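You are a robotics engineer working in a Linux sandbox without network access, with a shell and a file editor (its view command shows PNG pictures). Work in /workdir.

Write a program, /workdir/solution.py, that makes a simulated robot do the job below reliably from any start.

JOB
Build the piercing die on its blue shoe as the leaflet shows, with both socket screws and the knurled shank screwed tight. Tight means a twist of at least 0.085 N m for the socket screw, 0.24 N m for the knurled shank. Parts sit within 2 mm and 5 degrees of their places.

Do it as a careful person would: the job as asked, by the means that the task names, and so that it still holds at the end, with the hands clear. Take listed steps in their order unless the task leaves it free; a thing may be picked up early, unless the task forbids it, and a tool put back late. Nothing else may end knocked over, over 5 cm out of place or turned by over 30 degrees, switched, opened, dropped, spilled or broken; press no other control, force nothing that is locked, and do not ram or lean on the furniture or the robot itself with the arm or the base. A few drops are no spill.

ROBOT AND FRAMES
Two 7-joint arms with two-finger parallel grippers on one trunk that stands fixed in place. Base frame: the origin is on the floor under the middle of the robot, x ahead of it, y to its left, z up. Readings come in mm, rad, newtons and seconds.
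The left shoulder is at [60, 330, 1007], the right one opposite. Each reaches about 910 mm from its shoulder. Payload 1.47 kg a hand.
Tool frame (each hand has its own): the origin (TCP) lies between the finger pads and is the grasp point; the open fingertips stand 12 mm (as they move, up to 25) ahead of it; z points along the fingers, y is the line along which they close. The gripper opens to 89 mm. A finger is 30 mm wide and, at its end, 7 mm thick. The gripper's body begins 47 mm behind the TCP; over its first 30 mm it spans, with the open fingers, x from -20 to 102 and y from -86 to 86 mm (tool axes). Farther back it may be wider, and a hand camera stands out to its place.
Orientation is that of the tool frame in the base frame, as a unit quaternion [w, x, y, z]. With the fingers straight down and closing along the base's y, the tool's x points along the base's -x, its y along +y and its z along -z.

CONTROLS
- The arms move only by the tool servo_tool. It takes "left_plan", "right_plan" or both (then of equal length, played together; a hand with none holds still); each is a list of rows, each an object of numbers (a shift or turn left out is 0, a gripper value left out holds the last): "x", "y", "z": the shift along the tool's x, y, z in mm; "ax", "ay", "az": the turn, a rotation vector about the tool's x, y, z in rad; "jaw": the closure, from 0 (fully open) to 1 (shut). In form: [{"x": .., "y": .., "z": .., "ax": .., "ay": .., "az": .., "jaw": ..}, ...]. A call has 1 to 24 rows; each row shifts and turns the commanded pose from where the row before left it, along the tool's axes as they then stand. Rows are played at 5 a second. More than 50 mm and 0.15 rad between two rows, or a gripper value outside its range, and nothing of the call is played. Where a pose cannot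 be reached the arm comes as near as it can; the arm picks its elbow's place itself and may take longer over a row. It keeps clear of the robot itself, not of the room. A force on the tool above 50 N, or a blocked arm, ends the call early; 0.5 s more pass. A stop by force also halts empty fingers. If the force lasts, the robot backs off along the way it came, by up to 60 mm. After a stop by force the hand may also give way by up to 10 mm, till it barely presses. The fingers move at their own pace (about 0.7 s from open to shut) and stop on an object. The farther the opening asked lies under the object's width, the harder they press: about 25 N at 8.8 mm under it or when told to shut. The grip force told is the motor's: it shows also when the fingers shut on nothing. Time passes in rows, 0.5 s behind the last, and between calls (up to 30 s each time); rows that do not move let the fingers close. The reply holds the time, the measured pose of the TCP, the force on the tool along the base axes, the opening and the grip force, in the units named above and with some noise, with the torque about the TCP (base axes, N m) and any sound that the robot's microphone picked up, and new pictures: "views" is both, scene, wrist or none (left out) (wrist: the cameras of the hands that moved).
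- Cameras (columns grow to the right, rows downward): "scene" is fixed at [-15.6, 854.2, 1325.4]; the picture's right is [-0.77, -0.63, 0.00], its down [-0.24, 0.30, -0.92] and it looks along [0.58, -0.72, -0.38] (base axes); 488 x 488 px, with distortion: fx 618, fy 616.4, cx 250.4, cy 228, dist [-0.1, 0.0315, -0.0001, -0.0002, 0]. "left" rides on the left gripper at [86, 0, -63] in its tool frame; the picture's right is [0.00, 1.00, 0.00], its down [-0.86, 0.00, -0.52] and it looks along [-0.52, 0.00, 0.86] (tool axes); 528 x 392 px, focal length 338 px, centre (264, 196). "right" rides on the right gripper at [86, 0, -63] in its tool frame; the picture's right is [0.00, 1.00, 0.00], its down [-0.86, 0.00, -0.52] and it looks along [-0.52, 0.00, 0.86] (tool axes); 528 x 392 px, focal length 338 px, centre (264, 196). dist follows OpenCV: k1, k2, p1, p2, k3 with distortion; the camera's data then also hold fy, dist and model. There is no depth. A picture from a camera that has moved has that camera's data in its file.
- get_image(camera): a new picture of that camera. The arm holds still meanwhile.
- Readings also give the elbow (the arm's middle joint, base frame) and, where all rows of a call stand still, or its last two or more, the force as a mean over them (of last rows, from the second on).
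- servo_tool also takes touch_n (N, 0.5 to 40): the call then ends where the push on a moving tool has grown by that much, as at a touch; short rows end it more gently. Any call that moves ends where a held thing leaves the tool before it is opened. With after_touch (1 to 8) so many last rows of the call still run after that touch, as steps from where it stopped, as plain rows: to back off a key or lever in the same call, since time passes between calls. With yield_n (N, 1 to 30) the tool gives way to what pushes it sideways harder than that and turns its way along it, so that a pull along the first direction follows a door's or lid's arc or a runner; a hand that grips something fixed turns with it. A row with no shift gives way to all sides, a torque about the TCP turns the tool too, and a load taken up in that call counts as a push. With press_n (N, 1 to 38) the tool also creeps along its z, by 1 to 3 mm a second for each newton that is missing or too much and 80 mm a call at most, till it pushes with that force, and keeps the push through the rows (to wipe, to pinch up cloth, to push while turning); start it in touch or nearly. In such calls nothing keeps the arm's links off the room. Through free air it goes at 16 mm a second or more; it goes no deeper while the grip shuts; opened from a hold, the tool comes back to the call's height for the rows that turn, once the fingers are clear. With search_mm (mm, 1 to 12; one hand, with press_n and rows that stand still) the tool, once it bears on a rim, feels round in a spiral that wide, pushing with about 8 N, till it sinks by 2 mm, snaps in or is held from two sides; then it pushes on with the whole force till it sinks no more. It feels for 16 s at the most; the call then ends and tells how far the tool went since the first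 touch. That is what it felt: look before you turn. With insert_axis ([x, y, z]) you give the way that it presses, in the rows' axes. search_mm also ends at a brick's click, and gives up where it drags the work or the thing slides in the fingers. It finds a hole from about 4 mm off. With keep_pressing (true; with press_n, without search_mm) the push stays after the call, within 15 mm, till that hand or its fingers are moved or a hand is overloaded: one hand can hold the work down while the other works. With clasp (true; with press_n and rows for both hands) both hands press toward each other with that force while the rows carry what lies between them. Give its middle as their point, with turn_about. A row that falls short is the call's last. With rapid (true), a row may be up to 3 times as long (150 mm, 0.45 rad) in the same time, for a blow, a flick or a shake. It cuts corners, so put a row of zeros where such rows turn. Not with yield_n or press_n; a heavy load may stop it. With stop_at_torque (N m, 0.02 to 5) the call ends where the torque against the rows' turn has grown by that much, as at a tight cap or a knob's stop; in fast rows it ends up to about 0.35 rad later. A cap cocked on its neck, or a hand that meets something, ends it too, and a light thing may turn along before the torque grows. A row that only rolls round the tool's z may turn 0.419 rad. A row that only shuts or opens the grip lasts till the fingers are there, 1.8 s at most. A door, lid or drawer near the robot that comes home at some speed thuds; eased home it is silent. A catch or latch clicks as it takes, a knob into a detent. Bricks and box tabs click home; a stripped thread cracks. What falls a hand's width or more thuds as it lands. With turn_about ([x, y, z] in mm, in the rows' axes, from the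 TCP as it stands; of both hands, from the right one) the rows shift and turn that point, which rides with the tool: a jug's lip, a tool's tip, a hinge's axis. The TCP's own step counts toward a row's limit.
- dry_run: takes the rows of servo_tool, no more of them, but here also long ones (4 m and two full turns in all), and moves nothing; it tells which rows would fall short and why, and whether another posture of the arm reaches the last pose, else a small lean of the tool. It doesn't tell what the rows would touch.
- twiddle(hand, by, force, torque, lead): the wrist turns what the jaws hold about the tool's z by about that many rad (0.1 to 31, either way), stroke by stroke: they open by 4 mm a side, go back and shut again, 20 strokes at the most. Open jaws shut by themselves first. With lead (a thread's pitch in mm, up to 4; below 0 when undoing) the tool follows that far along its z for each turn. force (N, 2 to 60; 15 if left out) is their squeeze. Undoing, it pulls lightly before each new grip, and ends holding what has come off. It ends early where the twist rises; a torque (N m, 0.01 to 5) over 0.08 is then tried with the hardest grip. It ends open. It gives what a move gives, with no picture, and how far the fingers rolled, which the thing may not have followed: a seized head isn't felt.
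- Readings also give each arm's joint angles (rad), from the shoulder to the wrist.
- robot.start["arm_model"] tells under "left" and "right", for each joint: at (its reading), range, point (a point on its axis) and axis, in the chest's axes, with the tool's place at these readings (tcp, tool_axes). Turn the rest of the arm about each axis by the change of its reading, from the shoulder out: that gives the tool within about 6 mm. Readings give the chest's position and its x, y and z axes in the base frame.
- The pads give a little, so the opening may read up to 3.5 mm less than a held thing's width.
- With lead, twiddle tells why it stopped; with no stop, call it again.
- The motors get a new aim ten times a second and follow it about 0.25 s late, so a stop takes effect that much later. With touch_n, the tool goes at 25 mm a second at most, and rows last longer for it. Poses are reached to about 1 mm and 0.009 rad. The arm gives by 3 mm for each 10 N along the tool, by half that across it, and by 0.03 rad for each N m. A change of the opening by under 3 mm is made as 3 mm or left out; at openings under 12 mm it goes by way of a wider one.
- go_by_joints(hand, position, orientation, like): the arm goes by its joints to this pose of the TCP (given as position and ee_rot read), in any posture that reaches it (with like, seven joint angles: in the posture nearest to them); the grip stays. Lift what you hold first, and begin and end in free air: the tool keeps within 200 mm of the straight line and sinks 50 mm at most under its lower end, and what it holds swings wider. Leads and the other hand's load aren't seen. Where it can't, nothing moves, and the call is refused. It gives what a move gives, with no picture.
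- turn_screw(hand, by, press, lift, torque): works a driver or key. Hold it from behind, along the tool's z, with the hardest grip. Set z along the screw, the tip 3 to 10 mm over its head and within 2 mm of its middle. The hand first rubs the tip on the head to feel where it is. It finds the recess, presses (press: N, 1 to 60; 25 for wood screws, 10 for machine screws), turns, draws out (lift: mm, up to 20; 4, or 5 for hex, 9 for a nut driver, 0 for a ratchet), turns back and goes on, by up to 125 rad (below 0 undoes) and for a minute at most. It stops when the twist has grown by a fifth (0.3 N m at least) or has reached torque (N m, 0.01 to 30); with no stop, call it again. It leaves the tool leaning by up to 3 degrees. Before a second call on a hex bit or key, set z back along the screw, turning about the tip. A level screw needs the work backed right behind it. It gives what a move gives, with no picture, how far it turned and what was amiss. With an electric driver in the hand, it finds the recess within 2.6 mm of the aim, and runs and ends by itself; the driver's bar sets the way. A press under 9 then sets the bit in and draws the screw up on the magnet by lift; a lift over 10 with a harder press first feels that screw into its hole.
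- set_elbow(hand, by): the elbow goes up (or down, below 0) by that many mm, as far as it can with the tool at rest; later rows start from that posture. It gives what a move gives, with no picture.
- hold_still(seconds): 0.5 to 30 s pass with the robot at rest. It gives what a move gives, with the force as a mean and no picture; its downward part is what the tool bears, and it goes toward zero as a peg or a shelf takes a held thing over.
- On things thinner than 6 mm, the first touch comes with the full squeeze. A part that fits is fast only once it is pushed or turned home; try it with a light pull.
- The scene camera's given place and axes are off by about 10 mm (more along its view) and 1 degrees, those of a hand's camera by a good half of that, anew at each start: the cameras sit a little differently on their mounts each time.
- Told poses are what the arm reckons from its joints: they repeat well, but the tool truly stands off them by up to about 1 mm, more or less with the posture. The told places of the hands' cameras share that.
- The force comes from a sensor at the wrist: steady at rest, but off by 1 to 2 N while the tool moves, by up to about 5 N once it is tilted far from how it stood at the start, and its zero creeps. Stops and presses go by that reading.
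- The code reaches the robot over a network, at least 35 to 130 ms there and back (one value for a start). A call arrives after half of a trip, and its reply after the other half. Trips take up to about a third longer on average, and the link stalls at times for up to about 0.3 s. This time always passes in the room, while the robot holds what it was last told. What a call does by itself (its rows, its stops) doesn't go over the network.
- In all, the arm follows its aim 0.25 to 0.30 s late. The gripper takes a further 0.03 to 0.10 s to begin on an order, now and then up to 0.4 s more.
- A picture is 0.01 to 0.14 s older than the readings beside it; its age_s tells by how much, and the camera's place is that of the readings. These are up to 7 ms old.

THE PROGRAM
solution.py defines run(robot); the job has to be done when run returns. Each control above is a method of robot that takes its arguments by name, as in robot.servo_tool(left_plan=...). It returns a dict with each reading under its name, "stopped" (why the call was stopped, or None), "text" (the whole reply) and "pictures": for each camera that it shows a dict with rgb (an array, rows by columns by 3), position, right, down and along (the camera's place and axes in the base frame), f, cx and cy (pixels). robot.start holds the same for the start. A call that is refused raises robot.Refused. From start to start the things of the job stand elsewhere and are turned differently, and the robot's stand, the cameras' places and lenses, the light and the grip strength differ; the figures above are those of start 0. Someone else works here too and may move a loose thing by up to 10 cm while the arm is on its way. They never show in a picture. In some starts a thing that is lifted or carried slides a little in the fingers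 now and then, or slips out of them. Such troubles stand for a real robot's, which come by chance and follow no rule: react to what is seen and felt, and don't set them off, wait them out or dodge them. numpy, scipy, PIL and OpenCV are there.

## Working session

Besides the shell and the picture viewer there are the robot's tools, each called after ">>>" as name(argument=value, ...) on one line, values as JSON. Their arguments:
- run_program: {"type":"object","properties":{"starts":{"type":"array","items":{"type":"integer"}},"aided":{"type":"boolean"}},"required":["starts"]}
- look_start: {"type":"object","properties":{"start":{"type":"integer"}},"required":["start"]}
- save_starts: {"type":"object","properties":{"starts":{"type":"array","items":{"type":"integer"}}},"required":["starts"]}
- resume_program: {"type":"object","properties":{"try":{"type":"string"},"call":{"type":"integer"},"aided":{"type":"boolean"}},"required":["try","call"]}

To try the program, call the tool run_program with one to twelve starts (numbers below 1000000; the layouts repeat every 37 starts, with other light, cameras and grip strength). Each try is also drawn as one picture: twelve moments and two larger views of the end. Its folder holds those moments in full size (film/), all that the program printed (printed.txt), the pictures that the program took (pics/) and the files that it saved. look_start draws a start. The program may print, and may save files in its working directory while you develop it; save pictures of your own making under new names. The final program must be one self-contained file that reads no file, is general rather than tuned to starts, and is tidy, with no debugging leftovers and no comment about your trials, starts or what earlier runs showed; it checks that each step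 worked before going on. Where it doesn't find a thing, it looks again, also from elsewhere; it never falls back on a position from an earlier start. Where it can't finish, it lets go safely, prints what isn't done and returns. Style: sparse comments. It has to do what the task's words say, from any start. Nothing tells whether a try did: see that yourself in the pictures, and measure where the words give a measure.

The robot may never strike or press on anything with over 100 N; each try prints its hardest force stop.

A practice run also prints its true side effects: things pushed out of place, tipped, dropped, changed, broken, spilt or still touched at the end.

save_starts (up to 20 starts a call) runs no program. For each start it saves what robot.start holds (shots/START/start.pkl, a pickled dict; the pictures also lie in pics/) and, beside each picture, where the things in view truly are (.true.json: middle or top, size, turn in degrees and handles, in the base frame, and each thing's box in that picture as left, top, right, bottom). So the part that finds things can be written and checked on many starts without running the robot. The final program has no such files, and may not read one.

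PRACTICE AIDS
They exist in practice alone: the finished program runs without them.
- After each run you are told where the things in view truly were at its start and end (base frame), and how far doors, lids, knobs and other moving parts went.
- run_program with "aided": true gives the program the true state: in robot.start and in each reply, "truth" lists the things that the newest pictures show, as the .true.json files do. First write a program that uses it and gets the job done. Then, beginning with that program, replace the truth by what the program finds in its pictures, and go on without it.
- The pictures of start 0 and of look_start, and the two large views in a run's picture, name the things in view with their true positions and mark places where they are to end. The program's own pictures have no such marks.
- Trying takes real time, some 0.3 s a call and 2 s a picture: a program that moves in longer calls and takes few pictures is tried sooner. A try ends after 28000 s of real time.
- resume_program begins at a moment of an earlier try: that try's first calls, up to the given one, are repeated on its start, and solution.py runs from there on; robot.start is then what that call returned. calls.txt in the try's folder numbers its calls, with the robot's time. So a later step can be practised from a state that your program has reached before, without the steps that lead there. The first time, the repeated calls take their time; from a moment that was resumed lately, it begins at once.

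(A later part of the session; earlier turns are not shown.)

>>> run_program(starts=[0,4,5,17,21,29,2,3,7,8,11,12], aided=true)

```text
start 0: the program ran to its end; ended at 268 s after 97 calls; force stops 0; side effects: ds button1 is still touched; picture: runs/010_start0/film.png
truly, at the start (base frame, mm): die block middle [599.0, 185.0, 747.0], turned -87.0 degrees; stripper bridge middle [587.0, -290.0, 746.0], turned -79.0 degrees; punch plate middle [878.0, 71.0, 758.0], turned -90.0 degrees; backing plate middle [829.0, -161.0, 757.0], turned -83.0 degrees; guide pillar middle [751.0, 244.0, 796.0], turned -82.0 degrees; die spring middle [524.0, -46.0, 765.0], turned -101.0 degrees; steel dowel middle [691.0, 241.0, 768.0], turned -82.0 degrees; die bush middle [693.0, 96.0, 747.0], turned -115.0 degrees; piercing punch middle [689.0, -233.0, 765.0], turned -91.0 degrees; guide pillar middle [762.0, 164.0, 796.0], turned -82.0 degrees; die spring middle [631.0, -176.0, 765.0], turned -86.0 degrees; steel dowel middle [697.0, 196.0, 768.0], turned -82.0 degrees; die bush middle [598.0, -32.0, 747.0], turned -113.0 degrees; piercing punch middle [688.0, -278.0, 765.0], turned -91.0 degrees; socket screw middle [688.0, -323.0, 765.0], turned -91.0 degrees; socket screw middle [748.0, -323.0, 765.0], turned -91.0 degrees
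truly, at the end (base frame, mm): die block middle [710.0, -50.0, 770.0], turned -90.0 degrees; stripper bridge middle [587.0, -290.0, 746.0], turned -79.0 degrees; punch plate middle [878.0, 71.0, 758.0], turned -90.0 degrees; backing plate middle [743.0, -501.0, 744.0], turned -112.0 degrees; guide pillar middle [751.0, 244.0, 796.0], turned -82.0 degrees; die spring middle [524.0, -46.0, 765.0], turned -101.0 degrees; steel dowel middle [698.0, -4.0, 769.0], turned -77.0 degrees; die bush middle [484.0, 390.0, 974.0], turned -26.0 degrees; piercing punch middle [689.0, -233.0, 765.0], turned -91.0 degrees; guide pillar middle [762.0, 164.0, 796.0], turned -82.0 degrees; die spring middle [631.0, -176.0, 765.0], turned -86.0 degrees; steel dowel middle [722.0, -96.0, 768.0], turned -77.0 degrees; die bush middle [598.0, -32.0, 747.0], turned -113.0 degrees; piercing punch middle [688.0, -278.0, 765.0], turned -91.0 degrees; socket screw middle [688.0, -323.0, 765.0], turned -91.0 degrees; socket screw middle [748.0, -323.0, 765.0], turned -91.0 degrees
solution.py:205: RuntimeWarning: overflow encountered in multiply
  self.gaps = 2 * cv2.distanceTransform((self.grid < floor + 1).astype(np.uint8), cv2.DIST_L2, 5) - 1
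Not done: the left arm was stopped on its way

start 4: the program ran to its end; ended at 858 s after 313 calls; force stops 0; side effects: none; picture: runs/010_start4/film.png
truly, at the start (base frame, mm): die block middle [618.0, 146.0, 747.0], turned -88.0 degrees; stripper bridge middle [536.0, -274.0, 746.0], turned -95.0 degrees; punch plate middle [858.0, 114.0, 758.0], turned -97.0 degrees; backing plate middle [884.0, -129.0, 757.0], turned -79.0 degrees; guide pillar middle [753.0, 256.0, 796.0], turned -96.0 degrees; die spring middle [545.0, -85.0, 765.0], turned -80.0 degrees; steel dowel middle [694.0, 267.0, 768.0], turned -96.0 degrees; die bush middle [591.0, -22.0, 747.0], turned -111.0 degrees; piercing punch middle [674.0, -275.0, 765.0], turned -64.0 degrees; guide pillar middle [745.0, 176.0, 796.0], turned -96.0 degrees; die spring middle [558.0, -132.0, 765.0], turned -104.0 degrees; steel dowel middle [689.0, 222.0, 768.0], turned -96.0 degrees; die bush middle [629.0, -119.0, 747.0], turned -107.0 degrees; piercing punch middle [694.0, -315.0, 765.0], turned -64.0 degrees; socket screw middle [714.0, -356.0, 765.0], turned -64.0 degrees; socket screw middle [768.0, -329.0, 765.0], turned -64.0 degrees
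truly, at the end (base frame, mm): die block middle [710.0, -50.0, 769.0], turned -90.0 degrees; stripper bridge middle [710.0, -50.0, 783.0], turned -90.0 degrees; punch plate middle [858.0, 114.0, 758.0], turned -97.0 degrees; backing plate middle [756.0, -484.0, 744.0], turned -114.0 degrees; guide pillar middle [753.0, 256.0, 796.0], turned -96.0 degrees; die spring middle [545.0, -85.0, 765.0], turned -80.0 degrees; steel dowel middle [698.0, -4.0, 768.0], turned -79.0 degrees; die bush middle [710.0, -69.0, 769.0], turned -45.0 degrees; guide pillar middle [745.0, 176.0, 796.0], turned -96.0 degrees; die spring middle [558.0, -132.0, 765.0], turned -104.0 degrees; steel dowel middle [722.0, -96.0, 768.0], turned -90.0 degrees; die bush middle [710.0, -31.0, 769.0], turned -156.0 degrees; piercing punch middle [694.0, -315.0, 765.0], turned -64.0 degrees; socket screw middle [722.0, -4.0, 776.0], turned -91.0 degrees; socket screw middle [698.0, -96.0, 776.0], turned -115.0 degrees; knurled shank middle [684.0, 178.0, 780.0], turned -96.0 degrees
solution.py:205: RuntimeWarning: overflow encountered in multiply
  self.gaps = 2 * cv2.distanceTransform((self.grid < floor + 1).astype(np.uint8), cv2.DIST_L2, 5) - 1
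Not done: the screw does not get tight

start 5: the program ran to its end; ended at 623 s after 269 calls; force stops 0; side effects: none; picture: runs/010_start5/film.png
truly, at the start (base frame, mm): die block middle [549.0, 144.0, 747.0], turned -96.0 degrees; stripper bridge middle [550.0, -285.0, 746.0], turned -80.0 degrees; punch plate middle [871.0, 104.0, 758.0], turned -84.0 degrees; backing plate middle [817.0, -126.0, 757.0], turned -97.0 degrees; guide pillar middle [739.0, 253.0, 796.0], turned -95.0 degrees; die spring middle [583.0, 52.0, 765.0], turned -102.0 degrees; steel dowel middle [680.0, 263.0, 768.0], turned -95.0 degrees; die bush middle [636.0, 14.0, 747.0], turned -103.0 degrees; piercing punch middle [664.0, -270.0, 765.0], turned -93.0 degrees; guide pillar middle [733.0, 174.0, 796.0], turned -95.0 degrees; die spring middle [686.0, -207.0, 765.0], turned -83.0 degrees; steel dowel middle [676.0, 219.0, 768.0], turned -95.0 degrees; die bush middle [589.0, -138.0, 747.0], turned -118.0 degrees; piercing punch middle [662.0, -315.0, 765.0], turned -93.0 degrees; socket screw middle [660.0, -360.0, 765.0], turned -93.0 degrees; socket screw middle [720.0, -363.0, 765.0], turned -93.0 degrees
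truly, at the end (base frame, mm): die block middle [710.0, -51.0, 769.0], turned -90.0 degrees; stripper bridge middle [710.0, -51.0, 783.0], turned 90.0 degrees; punch plate middle [871.0, 104.0, 758.0], turned -84.0 degrees; guide pillar middle [739.0, 253.0, 796.0], turned -95.0 degrees; die spring middle [583.0, 52.0, 765.0], turned -102.0 degrees; steel dowel middle [698.0, -4.0, 768.0], turned -79.0 degrees; die bush middle [710.0, -70.0, 769.0], turned 180.0 degrees; guide pillar middle [733.0, 174.0, 796.0], turned -95.0 degrees; steel dowel middle [722.0, -96.0, 768.0], turned -79.0 degrees; socket screw middle [722.0, -4.0, 776.0], turned -102.0 degrees; socket screw middle [698.0, -96.0, 780.0], turned -91.0 degrees; knurled shank middle [672.0, 174.0, 780.0], turned -95.0 degrees; pin block middle [692.0, -316.0, 767.0], turned -93.0 degrees; pin block middle [706.0, 216.0, 751.0], turned -95.0 degrees
solution.py:205: RuntimeWarning: overflow encountered in multiply
  self.gaps = 2 * cv2.distanceTransform((self.grid < floor + 1).astype(np.uint8), cv2.DIST_L2, 5) - 1
Not done: the screw does not get tight

start 17: the program ran to its end; ended at 541 s after 246 calls; force stops 0; side effects: none; picture: runs/010_start17/film.png
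truly, at the start (base frame, mm): die block middle [575.0, 206.0, 747.0], turned -76.0 degrees; stripper bridge middle [562.0, -279.0, 746.0], turned -64.0 degrees; punch plate middle [872.0, 82.0, 758.0], turned -100.0 degrees; backing plate middle [853.0, -161.0, 757.0], turned -61.0 degrees; guide pillar middle [737.0, 226.0, 796.0], turned -101.0 degrees; die spring middle [555.0, -34.0, 765.0], turned -69.0 degrees; steel dowel middle [679.0, 242.0, 768.0], turned -101.0 degrees; die bush middle [610.0, 36.0, 747.0], turned -60.0 degrees; piercing punch middle [673.0, -231.0, 765.0], turned -98.0 degrees; guide pillar middle [722.0, 147.0, 796.0], turned -101.0 degrees; die spring middle [556.0, -139.0, 765.0], turned -122.0 degrees; steel dowel middle [671.0, 197.0, 768.0], turned -101.0 degrees; die bush middle [633.0, -138.0, 747.0], turned -78.0 degrees; piercing punch middle [667.0, -275.0, 765.0], turned -98.0 degrees; socket screw middle [661.0, -320.0, 765.0], turned -98.0 degrees; socket screw middle [720.0, -328.0, 765.0], turned -98.0 degrees
truly, at the end (base frame, mm): die block middle [709.0, -49.0, 769.0], turned -90.0 degrees; stripper bridge middle [709.0, -49.0, 783.0], turned 90.0 degrees; punch plate middle [872.0, 82.0, 758.0], turned -100.0 degrees; guide pillar middle [737.0, 226.0, 796.0], turned -101.0 degrees; die spring middle [555.0, -34.0, 765.0], turned -69.0 degrees; steel dowel middle [697.0, -3.0, 768.0], turned -104.0 degrees; die bush middle [709.0, -29.0, 769.0], turned -69.0 degrees; guide pillar middle [722.0, 147.0, 796.0], turned -101.0 degrees; die spring middle [556.0, -139.0, 765.0], turned -122.0 degrees; steel dowel middle [721.0, -95.0, 769.0], turned -101.0 degrees; die bush middle [709.0, -68.0, 769.0], turned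 -157.0 degrees; socket screw middle [721.0, -3.0, 776.0], turned -129.0 degrees; socket screw middle [696.0, -95.0, 780.0], turned -105.0 degrees; knurled shank middle [662.0, 153.0, 780.0], turned -101.0 degrees; pin block middle [696.0, -279.0, 767.0], turned -98.0 degrees; pin block middle [700.0, 192.0, 751.0], turned -101.0 degrees
solution.py:205: RuntimeWarning: overflow encountered in multiply
  self.gaps = 2 * cv2.distanceTransform((self.grid < floor + 1).astype(np.uint8), cv2.DIST_L2, 5) - 1
Not done: the screw does not get tight

start 21: the program ran to its end; ended at 561 s after 254 calls; force stops 0; side effects: none; picture: runs/010_start21/film.png
truly, at the start (base frame, mm): die block middle [563.0, 147.0, 747.0], turned -64.0 degrees; stripper bridge middle [572.0, -307.0, 746.0], turned -65.0 degrees; punch plate middle [854.0, 70.0, 758.0], turned -63.0 degrees; backing plate middle [821.0, -174.0, 757.0], turned -89.0 degrees; guide pillar middle [716.0, 208.0, 796.0], turned -76.0 degrees; die spring middle [549.0, 25.0, 765.0], turned -111.0 degrees; steel dowel middle [656.0, 198.0, 768.0], turned -76.0 degrees; die bush middle [561.0, -42.0, 747.0], turned -74.0 degrees; piercing punch middle [668.0, -274.0, 765.0], turned -81.0 degrees; guide pillar middle [735.0, 130.0, 796.0], turned -76.0 degrees; die spring middle [627.0, -181.0, 765.0], turned -77.0 degrees; steel dowel middle [667.0, 154.0, 768.0], turned -76.0 degrees; piercing punch middle [675.0, -318.0, 765.0], turned -81.0 degrees; socket screw middle [683.0, -363.0, 765.0], turned -81.0 degrees; socket screw middle [742.0, -353.0, 765.0], turned -81.0 degrees; knurled shank middle [678.0, 111.0, 780.0], turned -76.0 degrees
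truly, at the end (base frame, mm): die block middle [710.0, -50.0, 769.0], turned -90.0 degrees; stripper bridge middle [710.0, -49.0, 783.0], turned 90.0 degrees; punch plate middle [854.0, 70.0, 758.0], turned -63.0 degrees; backing plate middle [730.0, -517.0, 744.0], turned -116.0 degrees; guide pillar middle [716.0, 208.0, 796.0], turned -76.0 degrees; die spring middle [549.0, 25.0, 765.0], turned -111.0 degrees; steel dowel middle [698.0, -4.0, 768.0], turned -79.0 degrees; die bush middle [710.0, -69.0, 769.0], turned -17.0 degrees; piercing punch middle [668.0, -274.0, 765.0], turned -81.0 degrees; guide pillar middle [735.0, 130.0, 796.0], turned -76.0 degrees; die spring middle [627.0, -181.0, 765.0], turned -77.0 degrees; steel dowel middle [722.0, -96.0, 768.0], turned -79.0 degrees; die bush middle [710.0, -31.0, 769.0], turned -119.0 degrees; piercing punch middle [675.0, -318.0, 765.0], turned -81.0 degrees; socket screw middle [722.0, -4.0, 776.0], turned -80.0 degrees; socket screw middle [698.0, -96.0, 780.0], turned -74.0 degrees
solution.py:205: RuntimeWarning: overflow encountered in multiply
  self.gaps = 2 * cv2.distanceTransform((self.grid < floor + 1).astype(np.uint8), cv2.DIST_L2, 5) - 1
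Not done: the screw does not get tight

start 29: the program ran to its end; ended at 256 s after 87 calls; force stops 0; side effects: ds block is still touched; picture: runs/010_start29/film.png
truly, at the start (base frame, mm): die block middle [559.0, 193.0, 747.0], turned -87.0 degrees; stripper bridge middle [603.0, -239.0, 746.0], turned -94.0 degrees; punch plate middle [855.0, 73.0, 758.0], turned -68.0 degrees; backing plate middle [867.0, -183.0, 757.0], turned -105.0 degrees; guide pillar middle [752.0, 204.0, 796.0], turned -99.0 degrees; die spring middle [557.0, 42.0, 765.0], turned -61.0 degrees; steel dowel middle [694.0, 218.0, 768.0], turned -99.0 degrees; die bush middle [606.0, -36.0, 747.0], turned -100.0 degrees; piercing punch middle [708.0, -235.0, 765.0], turned -83.0 degrees; guide pillar middle [739.0, 125.0, 796.0], turned -99.0 degrees; die spring middle [530.0, -50.0, 765.0], turned -70.0 degrees; steel dowel middle [686.0, 174.0, 768.0], turned -99.0 degrees; die bush middle [623.0, -130.0, 747.0], turned -122.0 degrees; piercing punch middle [713.0, -280.0, 765.0], turned -83.0 degrees; socket screw middle [718.0, -324.0, 765.0], turned -83.0 degrees; socket screw middle [778.0, -318.0, 765.0], turned -83.0 degrees
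truly, at the end (base frame, mm): die block middle [571.0, 232.0, 919.0], turned 169.0 degrees; stripper bridge middle [603.0, -239.0, 746.0], turned -94.0 degrees; punch plate middle [855.0, 73.0, 758.0], turned -68.0 degrees; guide pillar middle [752.0, 204.0, 796.0], turned -99.0 degrees; die spring middle [557.0, 42.0, 765.0], turned -61.0 degrees; steel dowel middle [698.0, -4.0, 768.0], turned -105.0 degrees; die bush middle [606.0, -36.0, 747.0], turned -100.0 degrees; guide pillar middle [739.0, 125.0, 796.0], turned -99.0 degrees; die spring middle [530.0, -50.0, 765.0], turned -70.0 degrees; steel dowel middle [722.0, -96.0, 768.0], turned -105.0 degrees; die bush middle [623.0, -130.0, 747.0], turned -122.0 degrees; knurled shank middle [679.0, 130.0, 780.0], turned -99.0 degrees; pin block middle [716.0, 170.0, 751.0], turned -99.0 degrees; hex key middle [769.0, -242.0, 802.0], turned -85.0 degrees; die shoe middle [710.0, -50.0, 751.0], turned -90.0 degrees; pin block middle [743.0, -276.0, 767.0], turned -83.0 degrees
solution.py:205: RuntimeWarning: overflow encountered in multiply
  self.gaps = 2 * cv2.distanceTransform((self.grid < floor + 1).astype(np.uint8), cv2.DIST_L2, 5) - 1
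Not done: the left arm was stopped on its way
Traceback (most recent call last):
  File "solution.py", line 1590, in run
    _run(_Spy(robot))
    ~~~~^^^^^^^^^^^^^
  File "solution.py", line 1504, in run
    job.park(arm)
    ~~~~~~~~^^^^^
  File "solution.py", line 848, in park
    arm.go(*self.way(arm, [480, 390 * arm.sign, 1000], pointing(0, 20)))
    ~~~~~~^^^^^^^^^^^^^^^^^^^^^^^^^^^^^^^^^^^^^^^^^^^^^^^^^^^^^^^^^^^^^^
  File "solution.py", line 756, in go
    raise Trouble(f"the {self.side} arm was stopped on its way")
<run_path>.Trouble: the left arm was stopped on its way

start 2: the program ran to its end; ended at 505 s after 192 calls; force stops 0; side effects: ds stripper is still touched; picture: runs/010_start2/film.png
truly, at the start (base frame, mm): die block middle [588.0, 187.0, 747.0], turned -80.0 degrees; stripper bridge middle [598.0, -313.0, 746.0], turned -93.0 degrees; punch plate middle [874.0, 59.0, 758.0], turned -91.0 degrees; backing plate middle [836.0, -220.0, 757.0], turned -79.0 degrees; guide pillar middle [750.0, 236.0, 796.0], turned -92.0 degrees; die spring middle [615.0, 43.0, 765.0], turned -57.0 degrees; steel dowel middle [690.0, 243.0, 768.0], turned -92.0 degrees; die bush middle [620.0, -31.0, 747.0], turned -60.0 degrees; piercing punch middle [666.0, -261.0, 765.0], turned -92.0 degrees; guide pillar middle [748.0, 156.0, 796.0], turned -92.0 degrees; die spring middle [549.0, -149.0, 765.0], turned -61.0 degrees; steel dowel middle [689.0, 198.0, 768.0], turned -92.0 degrees; die bush middle [657.0, -192.0, 747.0], turned -101.0 degrees; piercing punch middle [665.0, -306.0, 765.0], turned -92.0 degrees; socket screw middle [663.0, -351.0, 765.0], turned -92.0 degrees; socket screw middle [723.0, -353.0, 765.0],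 turned -92.0 degrees
truly, at the end (base frame, mm): die block middle [722.0, -45.0, 770.0], turned -74.0 degrees; stripper bridge middle [482.0, -389.0, 985.0], turned 0.0 degrees; backing plate middle [836.0, -220.0, 757.0], turned -79.0 degrees; guide pillar middle [750.0, 236.0, 796.0], turned -92.0 degrees; die spring middle [615.0, 43.0, 765.0], turned -57.0 degrees; die bush middle [728.0, -64.0, 779.0], turned -41.0 degrees; die spring middle [549.0, -149.0, 765.0], turned -61.0 degrees; steel dowel middle [646.0, 201.0, 744.0], turned 100.0 degrees; die bush middle [657.0, -192.0, 747.0], turned -101.0 degrees; knurled shank middle [687.0, 153.0, 780.0], turned -92.0 degrees; pin block middle [695.0, -307.0, 767.0], turned -92.0 degrees; pin block middle [719.0, 197.0, 751.0], turned -92.0 degrees
solution.py:205: RuntimeWarning: overflow encountered in multiply
  self.gaps = 2 * cv2.distanceTransform((self.grid < floor + 1).astype(np.uint8), cv2.DIST_L2, 5) - 1
Not done: the right arm was stopped on its way

start 3: the program ran to its end; ended at 128 s after 41 calls; force stops 0; side effects: ds dowel1 is still touched; picture: runs/010_start3/film.png
truly, at the start (base frame, mm): die block middle [553.0, 158.0, 747.0], turned -75.0 degrees; stripper bridge middle [565.0, -271.0, 746.0], turned -100.0 degrees; punch plate middle [821.0, 77.0, 758.0], turned -93.0 degrees; backing plate middle [858.0, -197.0, 757.0], turned -92.0 degrees; guide pillar middle [718.0, 251.0, 796.0], turned -78.0 degrees; die spring middle [626.0, 38.0, 765.0], turned -80.0 degrees; steel dowel middle [658.0, 244.0, 768.0], turned -78.0 degrees; die bush middle [625.0, -25.0, 747.0], turned -60.0 degrees; piercing punch middle [670.0, -264.0, 765.0], turned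 -96.0 degrees; guide pillar middle [734.0, 172.0, 796.0], turned -78.0 degrees; die spring middle [530.0, -64.0, 765.0], turned -83.0 degrees; steel dowel middle [667.0, 199.0, 768.0], turned -78.0 degrees; die bush middle [579.0, -130.0, 747.0], turned -80.0 degrees; piercing punch middle [665.0, -309.0, 765.0], turned -96.0 degrees; socket screw middle [660.0, -354.0, 765.0], turned -96.0 degrees; socket screw middle [719.0, -360.0, 765.0], turned -96.0 degrees
truly, at the end (base frame, mm): die block middle [553.0, 158.0, 747.0], turned -75.0 degrees; stripper bridge middle [565.0, -271.0, 746.0], turned -100.0 degrees; punch plate middle [821.0, 77.0, 758.0], turned -93.0 degrees; backing plate middle [858.0, -197.0, 757.0], turned -92.0 degrees; guide pillar middle [718.0, 251.0, 796.0], turned -78.0 degrees; die spring middle [626.0, 38.0, 765.0], turned -80.0 degrees; steel dowel middle [488.0, -390.0, 971.0], turned 81.0 degrees; die bush middle [625.0, -25.0, 747.0], turned -60.0 degrees; piercing punch middle [670.0, -264.0, 765.0], turned -96.0 degrees; guide pillar middle [734.0, 172.0, 796.0], turned -78.0 degrees; die spring middle [530.0, -64.0, 765.0], turned -83.0 degrees; steel dowel middle [667.0, 199.0, 768.0], turned -78.0 degrees; die bush middle [579.0, -130.0, 747.0], turned -80.0 degrees; piercing punch middle [665.0, -309.0, 765.0], turned -96.0 degrees; socket screw middle [660.0, -354.0, 765.0], turned -96.0 degrees; knurled shank middle [677.0, 155.0, 780.0], turned -78.0 degrees
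solution.py:205: RuntimeWarning: overflow encountered in multiply
  self.gaps = 2 * cv2.distanceTransform((self.grid < floor + 1).astype(np.uint8), cv2.DIST_L2, 5) - 1
Not done: the right arm was stopped on its way

start 7: the program ran to its end; ended at 518 s after 248 calls; force stops 0; side effects: ds spring1 on the floor; picture: runs/010_start7/film.png
truly, at the start (base frame, mm): die block middle [574.0, 172.0, 747.0], turned -64.0 degrees; stripper bridge middle [580.0, -297.0, 746.0], turned -111.0 degrees; punch plate middle [849.0, 113.0, 758.0], turned -103.0 degrees; backing plate middle [861.0, -209.0, 757.0], turned -83.0 degrees; guide pillar middle [731.0, 232.0, 796.0], turned -83.0 degrees; die spring middle [531.0, -84.0, 765.0], turned -118.0 degrees; steel dowel middle [671.0, 230.0, 768.0], turned -83.0 degrees; die bush middle [570.0, 22.0, 747.0], turned -106.0 degrees; piercing punch middle [690.0, -233.0, 765.0], turned -73.0 degrees; guide pillar middle [740.0, 153.0, 796.0], turned -83.0 degrees; die spring middle [567.0, -161.0, 765.0], turned -98.0 degrees; steel dowel middle [676.0, 186.0, 768.0], turned -83.0 degrees; die bush middle [569.0, -14.0, 747.0], turned -67.0 degrees; piercing punch middle [703.0, -276.0, 765.0], turned -73.0 degrees; socket screw middle [716.0, -319.0, 765.0], turned -73.0 degrees; socket screw middle [774.0, -301.0, 765.0], turned -73.0 degrees
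truly, at the end (base frame, mm): die block middle [579.0, 173.0, 747.0], turned -63.0 degrees; stripper bridge middle [710.0, -49.0, 778.0], turned -90.0 degrees; punch plate middle [849.0, 113.0, 758.0], turned -103.0 degrees; backing plate middle [861.0, -209.0, 757.0], turned -83.0 degrees; guide pillar middle [542.0, 332.0, 749.0], turned 163.0 degrees; steel dowel middle [671.0, 230.0, 768.0], turned -114.0 degrees; die bush middle [709.0, -31.0, 769.0], turned -143.0 degrees; piercing punch middle [692.0, -240.0, 781.0], turned -90.0 degrees; guide pillar middle [740.0, 153.0, 796.0], turned -83.0 degrees; die spring middle [710.0, 36.0, 787.0], turned -98.0 degrees; steel dowel middle [676.0, 186.0, 768.0], turned -83.0 degrees; die bush middle [710.0, -68.0, 769.0], turned -12.0 degrees; piercing punch middle [703.0, -275.0, 765.0], turned -93.0 degrees; socket screw middle [773.0, -301.0, 765.0], turned -73.0 degrees; knurled shank middle [681.0, 141.0, 780.0], turned -83.0 degrees; hex key middle [752.0, -230.0, 802.0], turned -73.0 degrees
solution.py:205: RuntimeWarning: overflow encountered in multiply
  self.gaps = 2 * cv2.distanceTransform((self.grid < floor + 1).astype(np.uint8), cv2.DIST_L2, 5) - 1

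start 8: the program ran to its end; ended at 112 s after 38 calls; force stops 0; side effects: ds dowel1 is still touched; picture: runs/010_start8/film.png
truly, at the start (base frame, mm): die block middle [537.0, 86.0, 747.0], turned -89.0 degrees; stripper bridge middle [578.0, -236.0, 746.0], turned -54.0 degrees; punch plate middle [866.0, 53.0, 758.0], turned -103.0 degrees; backing plate middle [817.0, -202.0, 757.0], turned -82.0 degrees; guide pillar middle [706.0, 213.0, 796.0], turned -71.0 degrees; die spring middle [620.0, 47.0, 765.0], turned -85.0 degrees; steel dowel middle [647.0, 198.0, 768.0], turned -71.0 degrees; die bush middle [617.0, -2.0, 747.0], turned -64.0 degrees; piercing punch middle [668.0, -225.0, 765.0], turned -90.0 degrees; guide pillar middle [732.0, 138.0, 796.0], turned -71.0 degrees; die spring middle [540.0, -83.0, 765.0], turned -108.0 degrees; steel dowel middle [662.0, 156.0, 768.0], turned -71.0 degrees; die bush middle [634.0, -113.0, 747.0], turned -67.0 degrees; piercing punch middle [669.0, -270.0, 765.0], turned -90.0 degrees; socket screw middle [669.0, -315.0, 765.0], turned -90.0 degrees; socket screw middle [729.0, -315.0, 765.0], turned -90.0 degrees
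truly, at the end (base frame, mm): die block middle [537.0, 86.0, 747.0], turned -89.0 degrees; stripper bridge middle [578.0, -236.0, 746.0], turned -54.0 degrees; punch plate middle [866.0, 53.0, 758.0], turned -103.0 degrees; backing plate middle [817.0, -202.0, 757.0], turned -82.0 degrees; guide pillar middle [706.0, 213.0, 796.0], turned -71.0 degrees; die spring middle [620.0, 47.0, 765.0], turned -85.0 degrees; steel dowel middle [477.0, 390.0, 969.0], turned -37.0 degrees; die bush middle [617.0, -2.0, 747.0], turned -64.0 degrees; piercing punch middle [668.0, -225.0, 765.0], turned -90.0 degrees; guide pillar middle [732.0, 138.0, 796.0], turned -71.0 degrees; die spring middle [540.0, -83.0, 765.0], turned -108.0 degrees; steel dowel middle [662.0, 156.0, 768.0], turned -71.0 degrees; die bush middle [634.0, -113.0, 747.0], turned -67.0 degrees; piercing punch middle [669.0, -270.0, 765.0], turned -90.0 degrees; knurled shank middle [677.0, 113.0, 780.0], turned -71.0 degrees; hex key middle [729.0, -240.0, 802.0], turned -90.0 degrees
solution.py:205: RuntimeWarning: overflow encountered in multiply
  self.gaps = 2 * cv2.distanceTransform((self.grid < floor + 1).astype(np.uint8), cv2.DIST_L2, 5) - 1
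Not done: the left arm was stopped on its way

start 11: the program ran to its end; ended at 119 s after 39 calls; force stops 0; side effects: ds dowel1 is still touched; picture: runs/010_start11/film.png
truly, at the start (base frame, mm): die block middle [574.0, 164.0, 747.0], turned -102.0 degrees; stripper bridge middle [594.0, -276.0, 746.0], turned -107.0 degrees; punch plate middle [850.0, 95.0, 758.0], turned -94.0 degrees; backing plate middle [820.0, -224.0, 757.0], turned -88.0 degrees; guide pillar middle [725.0, 249.0, 796.0], turned -68.0 degrees; die spring middle [561.0, 55.0, 765.0], turned -110.0 degrees; steel dowel middle [668.0, 232.0, 768.0], turned -68.0 degrees; die bush middle [623.0, -33.0, 747.0], turned -108.0 degrees; piercing punch middle [686.0, -227.0, 765.0], turned -92.0 degrees; guide pillar middle [755.0, 175.0, 796.0], turned -68.0 degrees; die spring middle [540.0, -138.0, 765.0], turned -73.0 degrees; steel dowel middle [684.0, 190.0, 768.0], turned -68.0 degrees; die bush middle [578.0, -91.0, 747.0], turned -59.0 degrees; piercing punch middle [685.0, -272.0, 765.0], turned -92.0 degrees; socket screw middle [683.0, -317.0, 765.0], turned -92.0 degrees; socket screw middle [743.0, -319.0, 765.0], turned -92.0 degrees
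truly, at the end (base frame, mm): die block middle [574.0, 164.0, 747.0], turned -102.0 degrees; stripper bridge middle [594.0, -276.0, 746.0], turned -107.0 degrees; punch plate middle [850.0, 95.0, 758.0], turned -94.0 degrees; backing plate middle [820.0, -224.0, 757.0], turned -88.0 degrees; guide pillar middle [725.0, 249.0, 796.0], turned -68.0 degrees; die spring middle [561.0, 55.0, 765.0], turned -110.0 degrees; steel dowel middle [491.0, -391.0, 968.0], turned -87.0 degrees; die bush middle [623.0, -33.0, 747.0], turned -108.0 degrees; piercing punch middle [686.0, -227.0, 765.0], turned -92.0 degrees; guide pillar middle [755.0, 175.0, 796.0], turned -68.0 degrees; die spring middle [540.0, -138.0, 765.0], turned -73.0 degrees; steel dowel middle [684.0, 190.0, 768.0], turned -68.0 degrees; die bush middle [578.0, -91.0, 747.0], turned -59.0 degrees; piercing punch middle [685.0, -272.0, 765.0], turned -92.0 degrees; socket screw middle [683.0, -317.0, 765.0], turned -92.0 degrees; socket screw middle [743.0, -319.0, 765.0], turned -92.0 degrees
solution.py:205: RuntimeWarning: overflow encountered in multiply
  self.gaps = 2 * cv2.distanceTransform((self.grid < floor + 1).astype(np.uint8), cv2.DIST_L2, 5) - 1
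Not done: the right arm was stopped on its way

start 12: the program ran to its end; ended at 435 s after 166 calls; force stops 0; side effects: ds stripper is still touched; picture: runs/010_start12/film.png
truly, at the start (base frame, mm): die block middle [579.0, 198.0, 747.0], turned -78.0 degrees; stripper bridge middle [589.0, -287.0, 746.0], turned -95.0 degrees; punch plate middle [863.0, 60.0, 758.0], turned -89.0 degrees; backing plate middle [816.0, -213.0, 757.0], turned -83.0 degrees; guide pillar middle [720.0, 231.0, 796.0], turned -69.0 degrees; die spring middle [528.0, -80.0, 765.0], turned -79.0 degrees; steel dowel middle [662.0, 215.0, 768.0], turned -69.0 degrees; die bush middle [556.0, 13.0, 747.0], turned -66.0 degrees; piercing punch middle [653.0, -259.0, 765.0], turned -90.0 degrees; guide pillar middle [748.0, 156.0, 796.0], turned -69.0 degrees; die spring middle [615.0, -179.0, 765.0], turned -74.0 degrees; steel dowel middle [678.0, 172.0, 768.0], turned -69.0 degrees; die bush middle [592.0, -39.0, 747.0], turned -78.0 degrees; piercing punch middle [653.0, -304.0, 765.0], turned -90.0 degrees; socket screw middle [653.0, -349.0, 765.0], turned -90.0 degrees; socket screw middle [713.0, -349.0, 765.0], turned -90.0 degrees
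truly, at the end (base frame, mm): die block middle [717.0, -48.0, 770.0], turned -81.0 degrees; stripper bridge middle [481.0, -390.0, 980.0], turned 180.0 degrees; punch plate middle [863.0, 60.0, 758.0], turned -89.0 degrees; backing plate middle [816.0, -213.0, 757.0], turned -83.0 degrees; guide pillar middle [720.0, 231.0, 796.0], turned -69.0 degrees; die spring middle [528.0, -80.0, 765.0], turned -79.0 degrees; steel dowel middle [698.0, -4.0, 769.0], turned 9.0 degrees; die bush middle [560.0, 60.0, 747.0], turned -81.0 degrees; piercing punch middle [653.0, -259.0, 765.0], turned -90.0 degrees; guide pillar middle [748.0, 156.0, 796.0], turned -69.0 degrees; die spring middle [615.0, -179.0, 765.0], turned -74.0 degrees; steel dowel middle [671.0, 191.0, 766.0], turned -159.0 degrees; die bush middle [720.0, -67.0, 779.0], turned -66.0 degrees; piercing punch middle [653.0, -304.0, 765.0], turned -90.0 degrees; socket screw middle [653.0, -349.0, 765.0], turned -90.0 degrees; socket screw middle [713.0, -349.0, 765.0], turned -90.0 degrees
solution.py:205: RuntimeWarning: overflow encountered in multiply
  self.gaps = 2 * cv2.distanceTransform((self.grid < floor + 1).astype(np.uint8), cv2.DIST_L2, 5) - 1
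Not done: the right arm was stopped on its way
```

```bash
cd /workdir/runs; cut -c1-330 010_start4/log.txt | grep -v "guess" | head -150
```

```text
  13    38 calibrate right [709.75 -49.78 739.08] 0.94 [-2.35  6.38  1.38  0.01  0.01 -0.01] 
  18    55 calibrate left [710.38 -49.3  740.12] 0.94 [10.8  -2.61 -8.78 -0.   -0.01  0.01] 
  18    55 survey [('shoe', [710.1, -49.5, 739.6], -90.2, 0.0), ('rack', [720.6, -302.4, 739.6], -63.7, 0.89), ('rack', [720.2, 219.0, 739.6], -96.3, 0.81), ('rest', [858.7, 115.2, 739.6], -97.9, 0.0), ('rest', [883.9, -128.4, 739.6], -78.7, 0.0), ('punch', [673.8, -275.4, 745.6], -63.7, 0.0), ('punch', [693.7, -315.7, 745.6], -
  18    55 layout 4 /workdir/runs/010_start4 
  18    55 tow backing plate -1 6.5 4 19 [ 889.73 -157.81  752.6 ] -79 
  20    86 hole [-0.2   0.65  0.  ] 0.73 #0
  22    91 hooked [ 0.3   0.03 -4.18] [-0.1  0.   1.6] 
  23    93 dragged True [-0.47  1.1  -3.68] [-1.1  1.4  1. ] 
  27   101 spot backing plate #1
  27   101 spot backing plate #2
  27   101 spot backing plate #3
  27   101 found backing plate [ 889.93 -155.17  755.67] [-0.12 -0.03  0.99] -77.4 T[[891,-155,757,-77,0]] 
  27   101 tow backing plate 1 6.2 40 30 [ 766.31 -493.52  739.6 ] -124 
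  28   110 hole [0.14 0.7  0.  ] 0.69 #4
  30   115 hooked [ 1.11  0.12 -1.59] [ 0.6 -0.4  3.9] 
  32   132 dragged True [2.11 2.22 0.32] [1.7 1.2 5. ] 
  36   142 spot backing plate #5
  36   142 spot backing plate #6
  36   142 spot backing plate #7
  36   142 found backing plate [ 756.06 -483.69  743.6 ] [0. 0. 1.] -113.9 T[[756,-484,744,-114,0]] 
  36   142 plan dowel left 25 -6 11.0 11.0 
  38   151 seen dowel [-1.18  0.37  0.  ] 0.0 score 0.7 #8
  41   156 shut 7.9 25.2 [0.2 0.  0. ] [0.35 0.57 0.15] 
  43   161 inhand [ 0.67 -0.    0.16] -1.06 0.58 #9
  43   161 die [0.37 0.23 0.78] -0.07 score 0.86 
  47   165 above [-0.06 -0.38 19.02] entry 16.0 early 0.0 
  48   167 down [ 0.64 -0.17  0.13] [-0.8  0.7  3.6] 
  51   171 sits [ 0.07  0.02 -0.6 ] 0.6 T[[698,-4,768,-76,0],[689,222,768,-96,0]] #10
  51   171 plan dowel left 32 -21 10.8 11.0 
  52   175 seen dowel [-0.17  0.24  0.  ] 0.0 score 0.42 #11
  55   179 shut 7.9 24.6 [0.5 0.  0.2] [0.08 0.26 0.52] 
  57   185 inhand [ 0.24 -0.   -0.49] -0.47 0.5 #12
  57   185 die [ 0.85 -0.07  0.21] -0.08 score 0.79 
  61   189 above [ 0.14 -0.11 18.86] entry 16.0 early 0.0 
  62   191 down [ 1.64 -0.24 -0.33] [-1.   1.5  3.6] 
  65   195 sits [ 0.35  0.44 -2.27] 0.6 T[[698,-4,768,-76,0],[722,-96,769,-90,0]] #13
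  65   195 plan die block right 18 92 3.6 10.4 
  67   203 seen die block [-0.86  0.3   0.  ] 0.27 score 0.9 #14
  70   208 shut 48.1 24.4 [-1.1 -0.9  1.3] [-0.33  0.33  0.88] 
  72   212 inhand [-0.55 -0.   -0.69] 0.57 0.83 #15
  72   212 die [-0.94 -0.49 -0.21] 0.02 score 0.99 
  75   216 above [-1.33 -0.43 32.58] entry 29.0 early 0.0 
  76   218 down [-0.8  -0.44 -0.61] [ 3.1  0.9 -2.2] 
  79   222 sits [-0.9  -0.78 -0.37] 0.95 T[[709,-50,770,-90,0]] #16
  79   222 plan bush left 14 0 9.7 9.7 
  81   230 seen bush [0.19 0.77 0.  ] 0.0 score 0.55 #17
  84   235 shut 16.0 25.3 [0.2 0.  0.2] [ 0.45 -0.92  0.09] 
  86   239 inhand [-0.88  0.   -1.88] 2.85 0.68 #18
  86   239 die [ 0.18 -0.06  0.81] 0.11 score 0.76 
  87   240 above [ 0.51 -0.06 18.06] entry 15.0 early 7.5 
  88   242 down [ 1.54 -0.68 12.66] [-1.3  0.9  5.7] 
  89   248   * servo_tool the left tool went since the first touch: [-2.8, 1.8, -4.5] | stopped in row 2 (left hand): it sank and bears again, or is held from two sides; the commanded pose is now the measured one 
  89   248 search [-1.75  1.23  8.46] [ 0.5 -0.1  0.7] 
  92   254 pressed [ 1.15 -0.82 -0.26] [0.1 0.2 5.2] 
  94   256 sits [-0.06 -0.24 -0.66] 0.54 T[[591,-22,747,-111,0],[710,-31,769,-156,0]] #19
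  94   256 plan bush right 14 30 11.0 9.3 
  96   264 seen bush [ 0.07 -0.5   0.  ] 0.0 score 0.77 #20
  99   269 shut 16.0 24.8 [-0.1 -0.7  0.1] [-0.68  0.6   0.19] 
 101   274 inhand [-0.63 -0.   -0.91] 1.24 0.79 #21
 101   274 die [-0.31 -0.33  0.32] 0.01 score 0.68 
 105   278 above [-0.74 -0.49 17.98] entry 15.0 early 8.2 
 106   279 down [-0.35 -1.09  8.28] [ 0.4 -1.2 -0.3] 
 109   284 pressed [ 0.19  0.6  -0.9 ] [-1.5 -1.   5.4] 
 111   287 sits [-0.26 -0.01  0.24] 0.6 T[[709,-69,769,-45,0],[710,-31,769,-156,0]] #22
 111   287 plan stripper right 10 85 10.4 10.1 
 112   290 seen stripper [ 0.48 -0.56  0.  ] 0.07 score 0.95 #23
 115   295 shut 48.1 24.8 [-1.  -0.9  1. ] [-0.28  0.21 -0.2 ] 
 117   300 inhand [-0.09  0.    0.22] 0.78 0.75 #24
 117   300 die [-0.27  0.08  0.39] 0.01 score 0.98 
 118   301 above [-0.29  0.1  16.61] entry 14.0 early 0.0 
 119   302 down [0.19 0.12 0.21] [-1.8 -1.   2. ] 
 122   307 sits [0.07 0.28 0.23] 0.93 T[[710,-49,783,-90,0]] #25
 122   307 plan screw right 12 -4 11.0 10.2 
 123   313 seen screw [0.28 0.27 0.  ] 0.0 score 0.7 #26
 126   317 shut 9.5 25.2 [-0.1 -0.7  0.3] [-0.03  0.22  0.34] 
 128   323 inhand [0.3  0.   1.29] -0.5 0.68 #27
 128   323 die [-1.04 -0.16 -0.23] -0.02 score 0.84 
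 129   325 above [-0.69  0.03 32.59] entry 30.0 early 4.1 
 130   327 down [-0.39  0.33  3.99] [ 0.4 -1.2  0.5] 
 133   331 sits [-0.22 -0.06  2.72] 0.85 T[[722,-4,780,-84,0],[768,-329,765,-64,0]] #28
 133   331 plan screw right 28 41 10.7 10.4 
 134   335 seen screw [0.74 0.49 0.  ] 0.0 score 0.96 #29
 137   340 shut 9.5 24.7 [-0.1 -0.6  0.4] [-0.06  0.34  0.11] 
 139   345 inhand [-0.2   0.    0.59] 0.36 0.73 #30
 139   345 die [-0.17 -0.19 -0.17] 0.05 score 0.84 
 140   346 above [-0.02 -0.41 32.44] entry 30.0 early 3.8 
 141   348 down [ 0.18 -0.28  3.94] [ 0.  -0.3  1.1] 
 144   352 sits [-0.12 -0.23  1.94] 0.8 T[[722,-4,780,-84,0],[698,-96,780,-105,0]] #31
 144   352 strokes left 60.0 14 
 146   358 head [-0.12  0.47  0.59] 0.71 #32
 146   358 die [0.85 0.16 1.65] -0.08 score 0.7 
 150   435   * twiddle fingers rolled: 9.425 | strokes: 9 
 150   435 twiddle [-7.38  4.88  2.86] 0, 0.174]|right_ft_force: [-0.1, -0.7, 0.0]|right_mean force: [-0.03, -0.73, -0.06]|right_torque: [0.11, -0.03, 0.04]|right_width: 43.6|right_grasp_force: 0.0|right_joint angles: [-0.346, -0.422, 0.166, 2.464, 0.195, 0.757, -0.298]|right_elbow: [-6.1, -297.0, 1295.1]|chest position: [0.1, -
 151   436   * twiddle fingers rolled: 0.0 | strokes: 0 | stopped: the grip shut on nothing 
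 151   436 twiddle [-6.88  4.68  5.66] 0.0]|right_mean force: [-0.08, -0.8, -0.08]|right_torque: [0.13, -0.03, 0.05]|right_width: 43.6|right_grasp_force: 0.0|right_joint angles: [-0.346, -0.422, 0.166, 2.464, 0.195, 0.757, -0.298]|right_elbow: [-6.1, -297.0, 1295.1]|chest position: [-0.0, -0.2, 1006.9]|chest axes: [[1.0, 0.0, 0.
 153   443 grip 9.5 [-1.2  1.9  3.1] -0.0 
 154   447 stroke True -0.04 [-0.8  1.7  3. ] -60 T[[722,-4,778,-11,0],[698,-96,780,-105,0]] 
 157   452 grip 9.5 [-2.6  1.2  3.8] 0.01 
 158   456 stroke True -0.0 [-2.1  2.1  3.8] -60 T[[722,-4,778,-127,0],[698,-96,780,-105,0]] 
 161   461 grip 9.5 [-1.4  2.4  0.7] -0.0 
 162   465 stroke True -0.03 [-1.4  0.6  0.5] -60 T[[722,-4,777,113,0],[698,-96,780,-105,0]] 
 165   470 grip 9.5 [-1.1  1.6  0.5] 0.0 
 166   474 stroke True -0.01 [-3.   3.3  1. ] -60 T[[722,-4,777,-2,0],[698,-96,780,-105,0]] 
 169   479 grip 9.5 [-1.8  2.4  0.7] -0.0 
 170   483 stroke True -0.01 [-3.6  3.9  1. ] -60 T[[722,-4,777,-118,0],[698,-96,780,-105,0]] 
 173   488 grip 8.8 [-1.9  2.1  0.5] 0.01 
 174   492 stroke True -0.0 [-3.3  4.6  1.3] -60 T[[722,-4,776,123,0],[698,-96,780,-105,0]] 
 177   498 grip 8.5 [-0.8  1.5  0.3] 0.0 
 178   502 stroke True 0.01 [-2.6  3.8  1.5] -60 T[[722,-4,776,3,0],[698,-96,780,-105,0]] 
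 181   507 grip 8.5 [-2.   2.2  0.8] 0.0 
 182   511   * servo_tool stopped in row 13 (left hand): the torque grew by the amount asked; the commanded pose is now the measured one 
 182   511 stroke False -0.04 [0.3 1.1 0.4] -29 T[[722,-4,776,-84,0],[698,-96,780,-105,0]] 
 185   515 grip 10.1 [-0.8  1.1  0.6] 0.02 
 186   517   * servo_tool stopped in row 7 (left hand): the torque grew by the amount asked; the commanded pose is now the measured one 
 186   517 stroke False -0.02 [0.  1.5 1.5] 26 T[[722,-4,776,-88,0],[698,-96,780,-105,0]] 
 189   521 grip 10.1 [-0.3  1.8  3. ] 0.01 
 190   523   * servo_tool stopped in row 7 (left hand): the torque grew by the amount asked; the commanded pose is now the measured one 
 190   523 stroke False -0.04 [1.3 2.  1.8] 25 T[[722,-4,776,-90,0],[698,-96,780,-105,0]] 
 193   527 grip 10.1 [-0.1  1.1  2.7] 0.0 
 194   529   * servo_tool stopped in row 7 (left hand): the torque grew by the amount asked; the commanded pose is now the measured one 
 194   529 stroke False 0.01 [0.9 1.5 0.8] 23 T[[722,-4,776,-90,0],[698,-96,780,-105,0]] 
 197   533 grip 10.1 [0.1 0.7 2.7] 0.02 
 198   536   * servo_tool stopped in row 7 (left hand): the torque grew by the amount asked; the commanded pose is now the measured one 
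 198   536 stroke False 0.04 [0.6 1.9 1.9] 24 T[[722,-4,776,-90,0],[698,-96,780,-105,0]] 
 201   540 grip 10.1 [-0.3  0.8  0.4] 0.01 
 202   542   * servo_tool stopped in row 7 (left hand): the torque grew by the amount asked; the commanded pose is now the measured one 
 202   542 stroke False 0.01 [-0.2  1.7  0.7] 22 T[[722,-4,776,-90,0],[698,-96,780,-105,0]] 
 205   546 grip 10.1 [-0.1  1.4  2.8] -0.01 
 206   549   * servo_tool stopped in row 7 (left hand): the torque grew by the amount asked; the commanded pose is now the measured one 
 206   549 stroke False -0.03 [0.5 1.8 1.5] 24 T[[722,-4,776,-90,0],[698,-96,780,-105,0]] 
 209   553 grip 10.1 [-1.5  2.6  3. ] 0.01 
 210   555   * servo_tool stopped in row 7 (left hand): the torque grew by the amount asked; the commanded pose is now the measured one 
 210   555 stroke False -0.02 [0.7 1.  1.6] 23 T[[722,-4,776,-90,0],[698,-96,780,-105,0]] 
 213   559 grip 10.1 [-1.4  2.   2.6] 0.03 
 214   562   * servo_tool stopped in row 7 (left hand): the torque grew by the amount asked; the commanded pose is now the measured one 
 214   562 stroke False 0.05 [-0.1  2.1  1.5] 22 T[[722,-4,776,-90,0],[698,-96,780,-105,0]] 
 217   565 grip 10.1 [-1.   2.1  3. ] 0.0 
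 218   568   * servo_tool stopped in row 7 (left hand): the torque grew by the amount asked; the commanded pose is now the measured one 
 218   568 stroke False 0.02 [0.1 1.8 1.6] 23 T[[722,-4,776,-90,0],[698,-96,780,-105,0]] 
 221   572 grip 10.1 [-0.4  1.8  2.8] 0.02 
 222   574   * servo_tool stopped in row 7 (left hand): the torque grew by the amount asked; the commanded pose is now the measured one 
 222   574 stroke False 0.02 [0.7 1.7 1.6] 23 T[[722,-4,776,-90,0],[698,-96,780,-105,0]] 
 225   578 grip 10.1 [-0.2  1.5  2.8] 0.0 
 226   580   * servo_tool stopped in row 7 (left hand): the torque grew by the amount asked; the commanded pose is now the measured one 
 226   580 stroke False -0.01 [0.2 0.4 1.6] 24 T[[722,-4,776,-90,0],[698,-96,780,-105,0]] 
 229   584 grip 10.1 [-1.4  2.   2.6] 0.03 
 230   588   * servo_tool stopped in row 15 (left hand): the torque grew by the amount asked; the commanded pose is now the measured one 
 230   588 stroke False 0.13 [ 2.6 -0.8  0.2] -39 T[[722,-4,776,-91,0],[698,-96,780,-105,0]] 
 232   591 strokes right 90.0 10 
 234   598 head [-0.07 -0.88  1.46] 0.85 #33
```

```bash
cd /workdir/runs; for s in 0 29 3 8 11; do echo == $s; cut -c1-300 010_start$s/log.txt | grep -v guess | tail -12; done
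```

```text
== 0
  86   243 plan bush left 14 -90 10.4 9.7 
  88   252 seen bush [0.25 0.32 0.  ] 0.0 score 0.75 #21
  91   256 shut 15.5 24.8 [0. 0. 1.] [-0.58  0.22  0.39] 
  93   260   * servo_tool left hand out of reach, approached as far as the arm can: row 9 (row 9: joint 1 at its end (1 is at the shoulder); short by 6.0 mm and 0.035 rad) 
  93   260 TROUBLE the left arm was stopped on its way 
  94   262   * servo_tool left hand out of reach, approached as far as the arm can: row 1 (row 1: joint 1 at its end (1 is at the shoulder); short by 7.0 mm and 0.017 rad) 
  94   262 TROUBLE the left arm was stopped on its way 
  95   263   * servo_tool left hand out of reach, approached as far as the arm can: row 1 (row 1: joint 1 at its end (1 is at the shoulder); short by 6.0 mm and 0.017 rad) 
  95   263 TROUBLE the left arm was stopped on its way 
  96   264   * servo_tool left hand out of reach, approached as far as the arm can: row 1 (row 1: joint 1 at its end (1 is at the shoulder); short by 6.0 mm and 0.017 rad) 
  96   264 TROUBLE the left arm was stopped on its way 
  97   268 end real 763.81 cpu 48.6 
== 29
    ~~~~^^^^^^^^^^^^^
  File "solution.py", line 1504, in run
    job.park(arm)
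    ~~~~~~~~^^^^^
  File "solution.py", line 848, in park
    arm.go(*self.way(arm, [480, 390 * arm.sign, 1000], pointing(0, 20)))
    ~~~~~~^^^^^^^^^^^^^^^^^^^^^^^^^^^^^^^^^^^^^^^^^^^^^^^^^^^^^^^^^^^^^^
  File "solution.py", line 756, in go
    raise Trouble(f"the {self.side} arm was stopped on its way")
<run_path>.Trouble: the left arm was stopped on its way
 
  87   256 end real 780.44 cpu 57.74 
== 3
  28    95 plan dowel right 55 -168 9.8 10.9 
  31   109 seen dowel [-0.06  0.14  0.  ] -0.26 score 0.31 #4
  34   114 shut 8.0 27.3 [-0.3  1.1  1.5] [ 0.36  0.08 -0.04] 
  36   118   * servo_tool right hand out of reach, approached as far as the arm can: row 10 (row 10: the arm is stretched; short by 8.0 mm and 0.105 rad) 
  36   118 TROUBLE the right arm was stopped on its way 
  37   119   * servo_tool right hand out of reach, approached as far as the arm can: row 1 (row 1: the arm is stretched; short by 6.0 mm and 0.087 rad) 
  37   119 TROUBLE the right arm was stopped on its way 
  38   120   * servo_tool right hand out of reach, approached as far as the arm can: row 1 (row 1: the arm is stretched; short by 6.0 mm and 0.087 rad) 
  38   120 TROUBLE the right arm was stopped on its way 
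  38   120 SKIP dowel the right arm was stopped on its way 
  39   121   * servo_tool right hand out of reach, approached as far as the arm can: row 1 (row 1: the arm is stretched; short by 20.0 mm and 0.07 rad) 
  41   128 end real 404.14 cpu 32.32 
== 8
  28    94 plan dowel left 25 -17 11.0 11.0 
  29    97 seen dowel [0.13 0.79 0.  ] 0.0 score 0.64 #4
  32   102 shut 8.0 27.7 [-0.3 -0.1  0.3] [-0.54  0.07  0.42] 
  34   106   * servo_tool left hand out of reach, approached as far as the arm can: row 8 (row 8: the arm is stretched; short by 6.0 mm and 0.0 rad) 
  34   106 TROUBLE the left arm was stopped on its way 
  35   107   * servo_tool left hand out of reach, approached as far as the arm can: row 1 (row 1: the arm is stretched; short by 23.0 mm and 0.0 rad) 
  35   107 TROUBLE the left arm was stopped on its way 
  36   108   * servo_tool left hand out of reach, approached as far as the arm can: row 1 (row 1: the arm is stretched; short by 23.0 mm and 0.0 rad) 
  36   108 TROUBLE the left arm was stopped on its way 
  36   108 SKIP dowel the left arm was stopped on its way 
  37   109   * servo_tool left hand out of reach, approached as far as the arm can: row 3 (row 3: the arm is stretched; short by 7.0 mm and 0.105 rad) 
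  38   112 end real 345.73 cpu 31.84 
== 11
  28    92 plan dowel right 45 61 7.7 8.8 
  30   100 seen dowel [0.1 0.  0. ] 0.0 score 0.31 #4
  33   104 shut 7.9 27.5 [ 0.  -0.9  0.9] [-0.14 -0.14 -0.34] 
  35   110   * servo_tool right hand out of reach, approached as far as the arm can: row 19 (row 19: the arm is stretched; short by 6.0 mm and 0.087 rad) 
  35   110 TROUBLE the right arm was stopped on its way 
  36   111   * servo_tool right hand out of reach, approached as far as the arm can: row 1 (row 1: the arm is stretched; short by 6.0 mm and 0.087 rad) 
  36   111 TROUBLE the right arm was stopped on its way 
  37   112   * servo_tool right hand out of reach, approached as far as the arm can: row 1 (row 1: the arm is stretched; short by 6.0 mm and 0.087 rad) 
  37   112 TROUBLE the right arm was stopped on its way 
  37   112 SKIP dowel the right arm was stopped on its way 
  38   114   * servo_tool right hand out of reach, approached as far as the arm can: row 7 (row 7: the arm is stretched; short by 25.0 mm and 0.087 rad) 
  39   119 end real 384.38 cpu 31.61 
```

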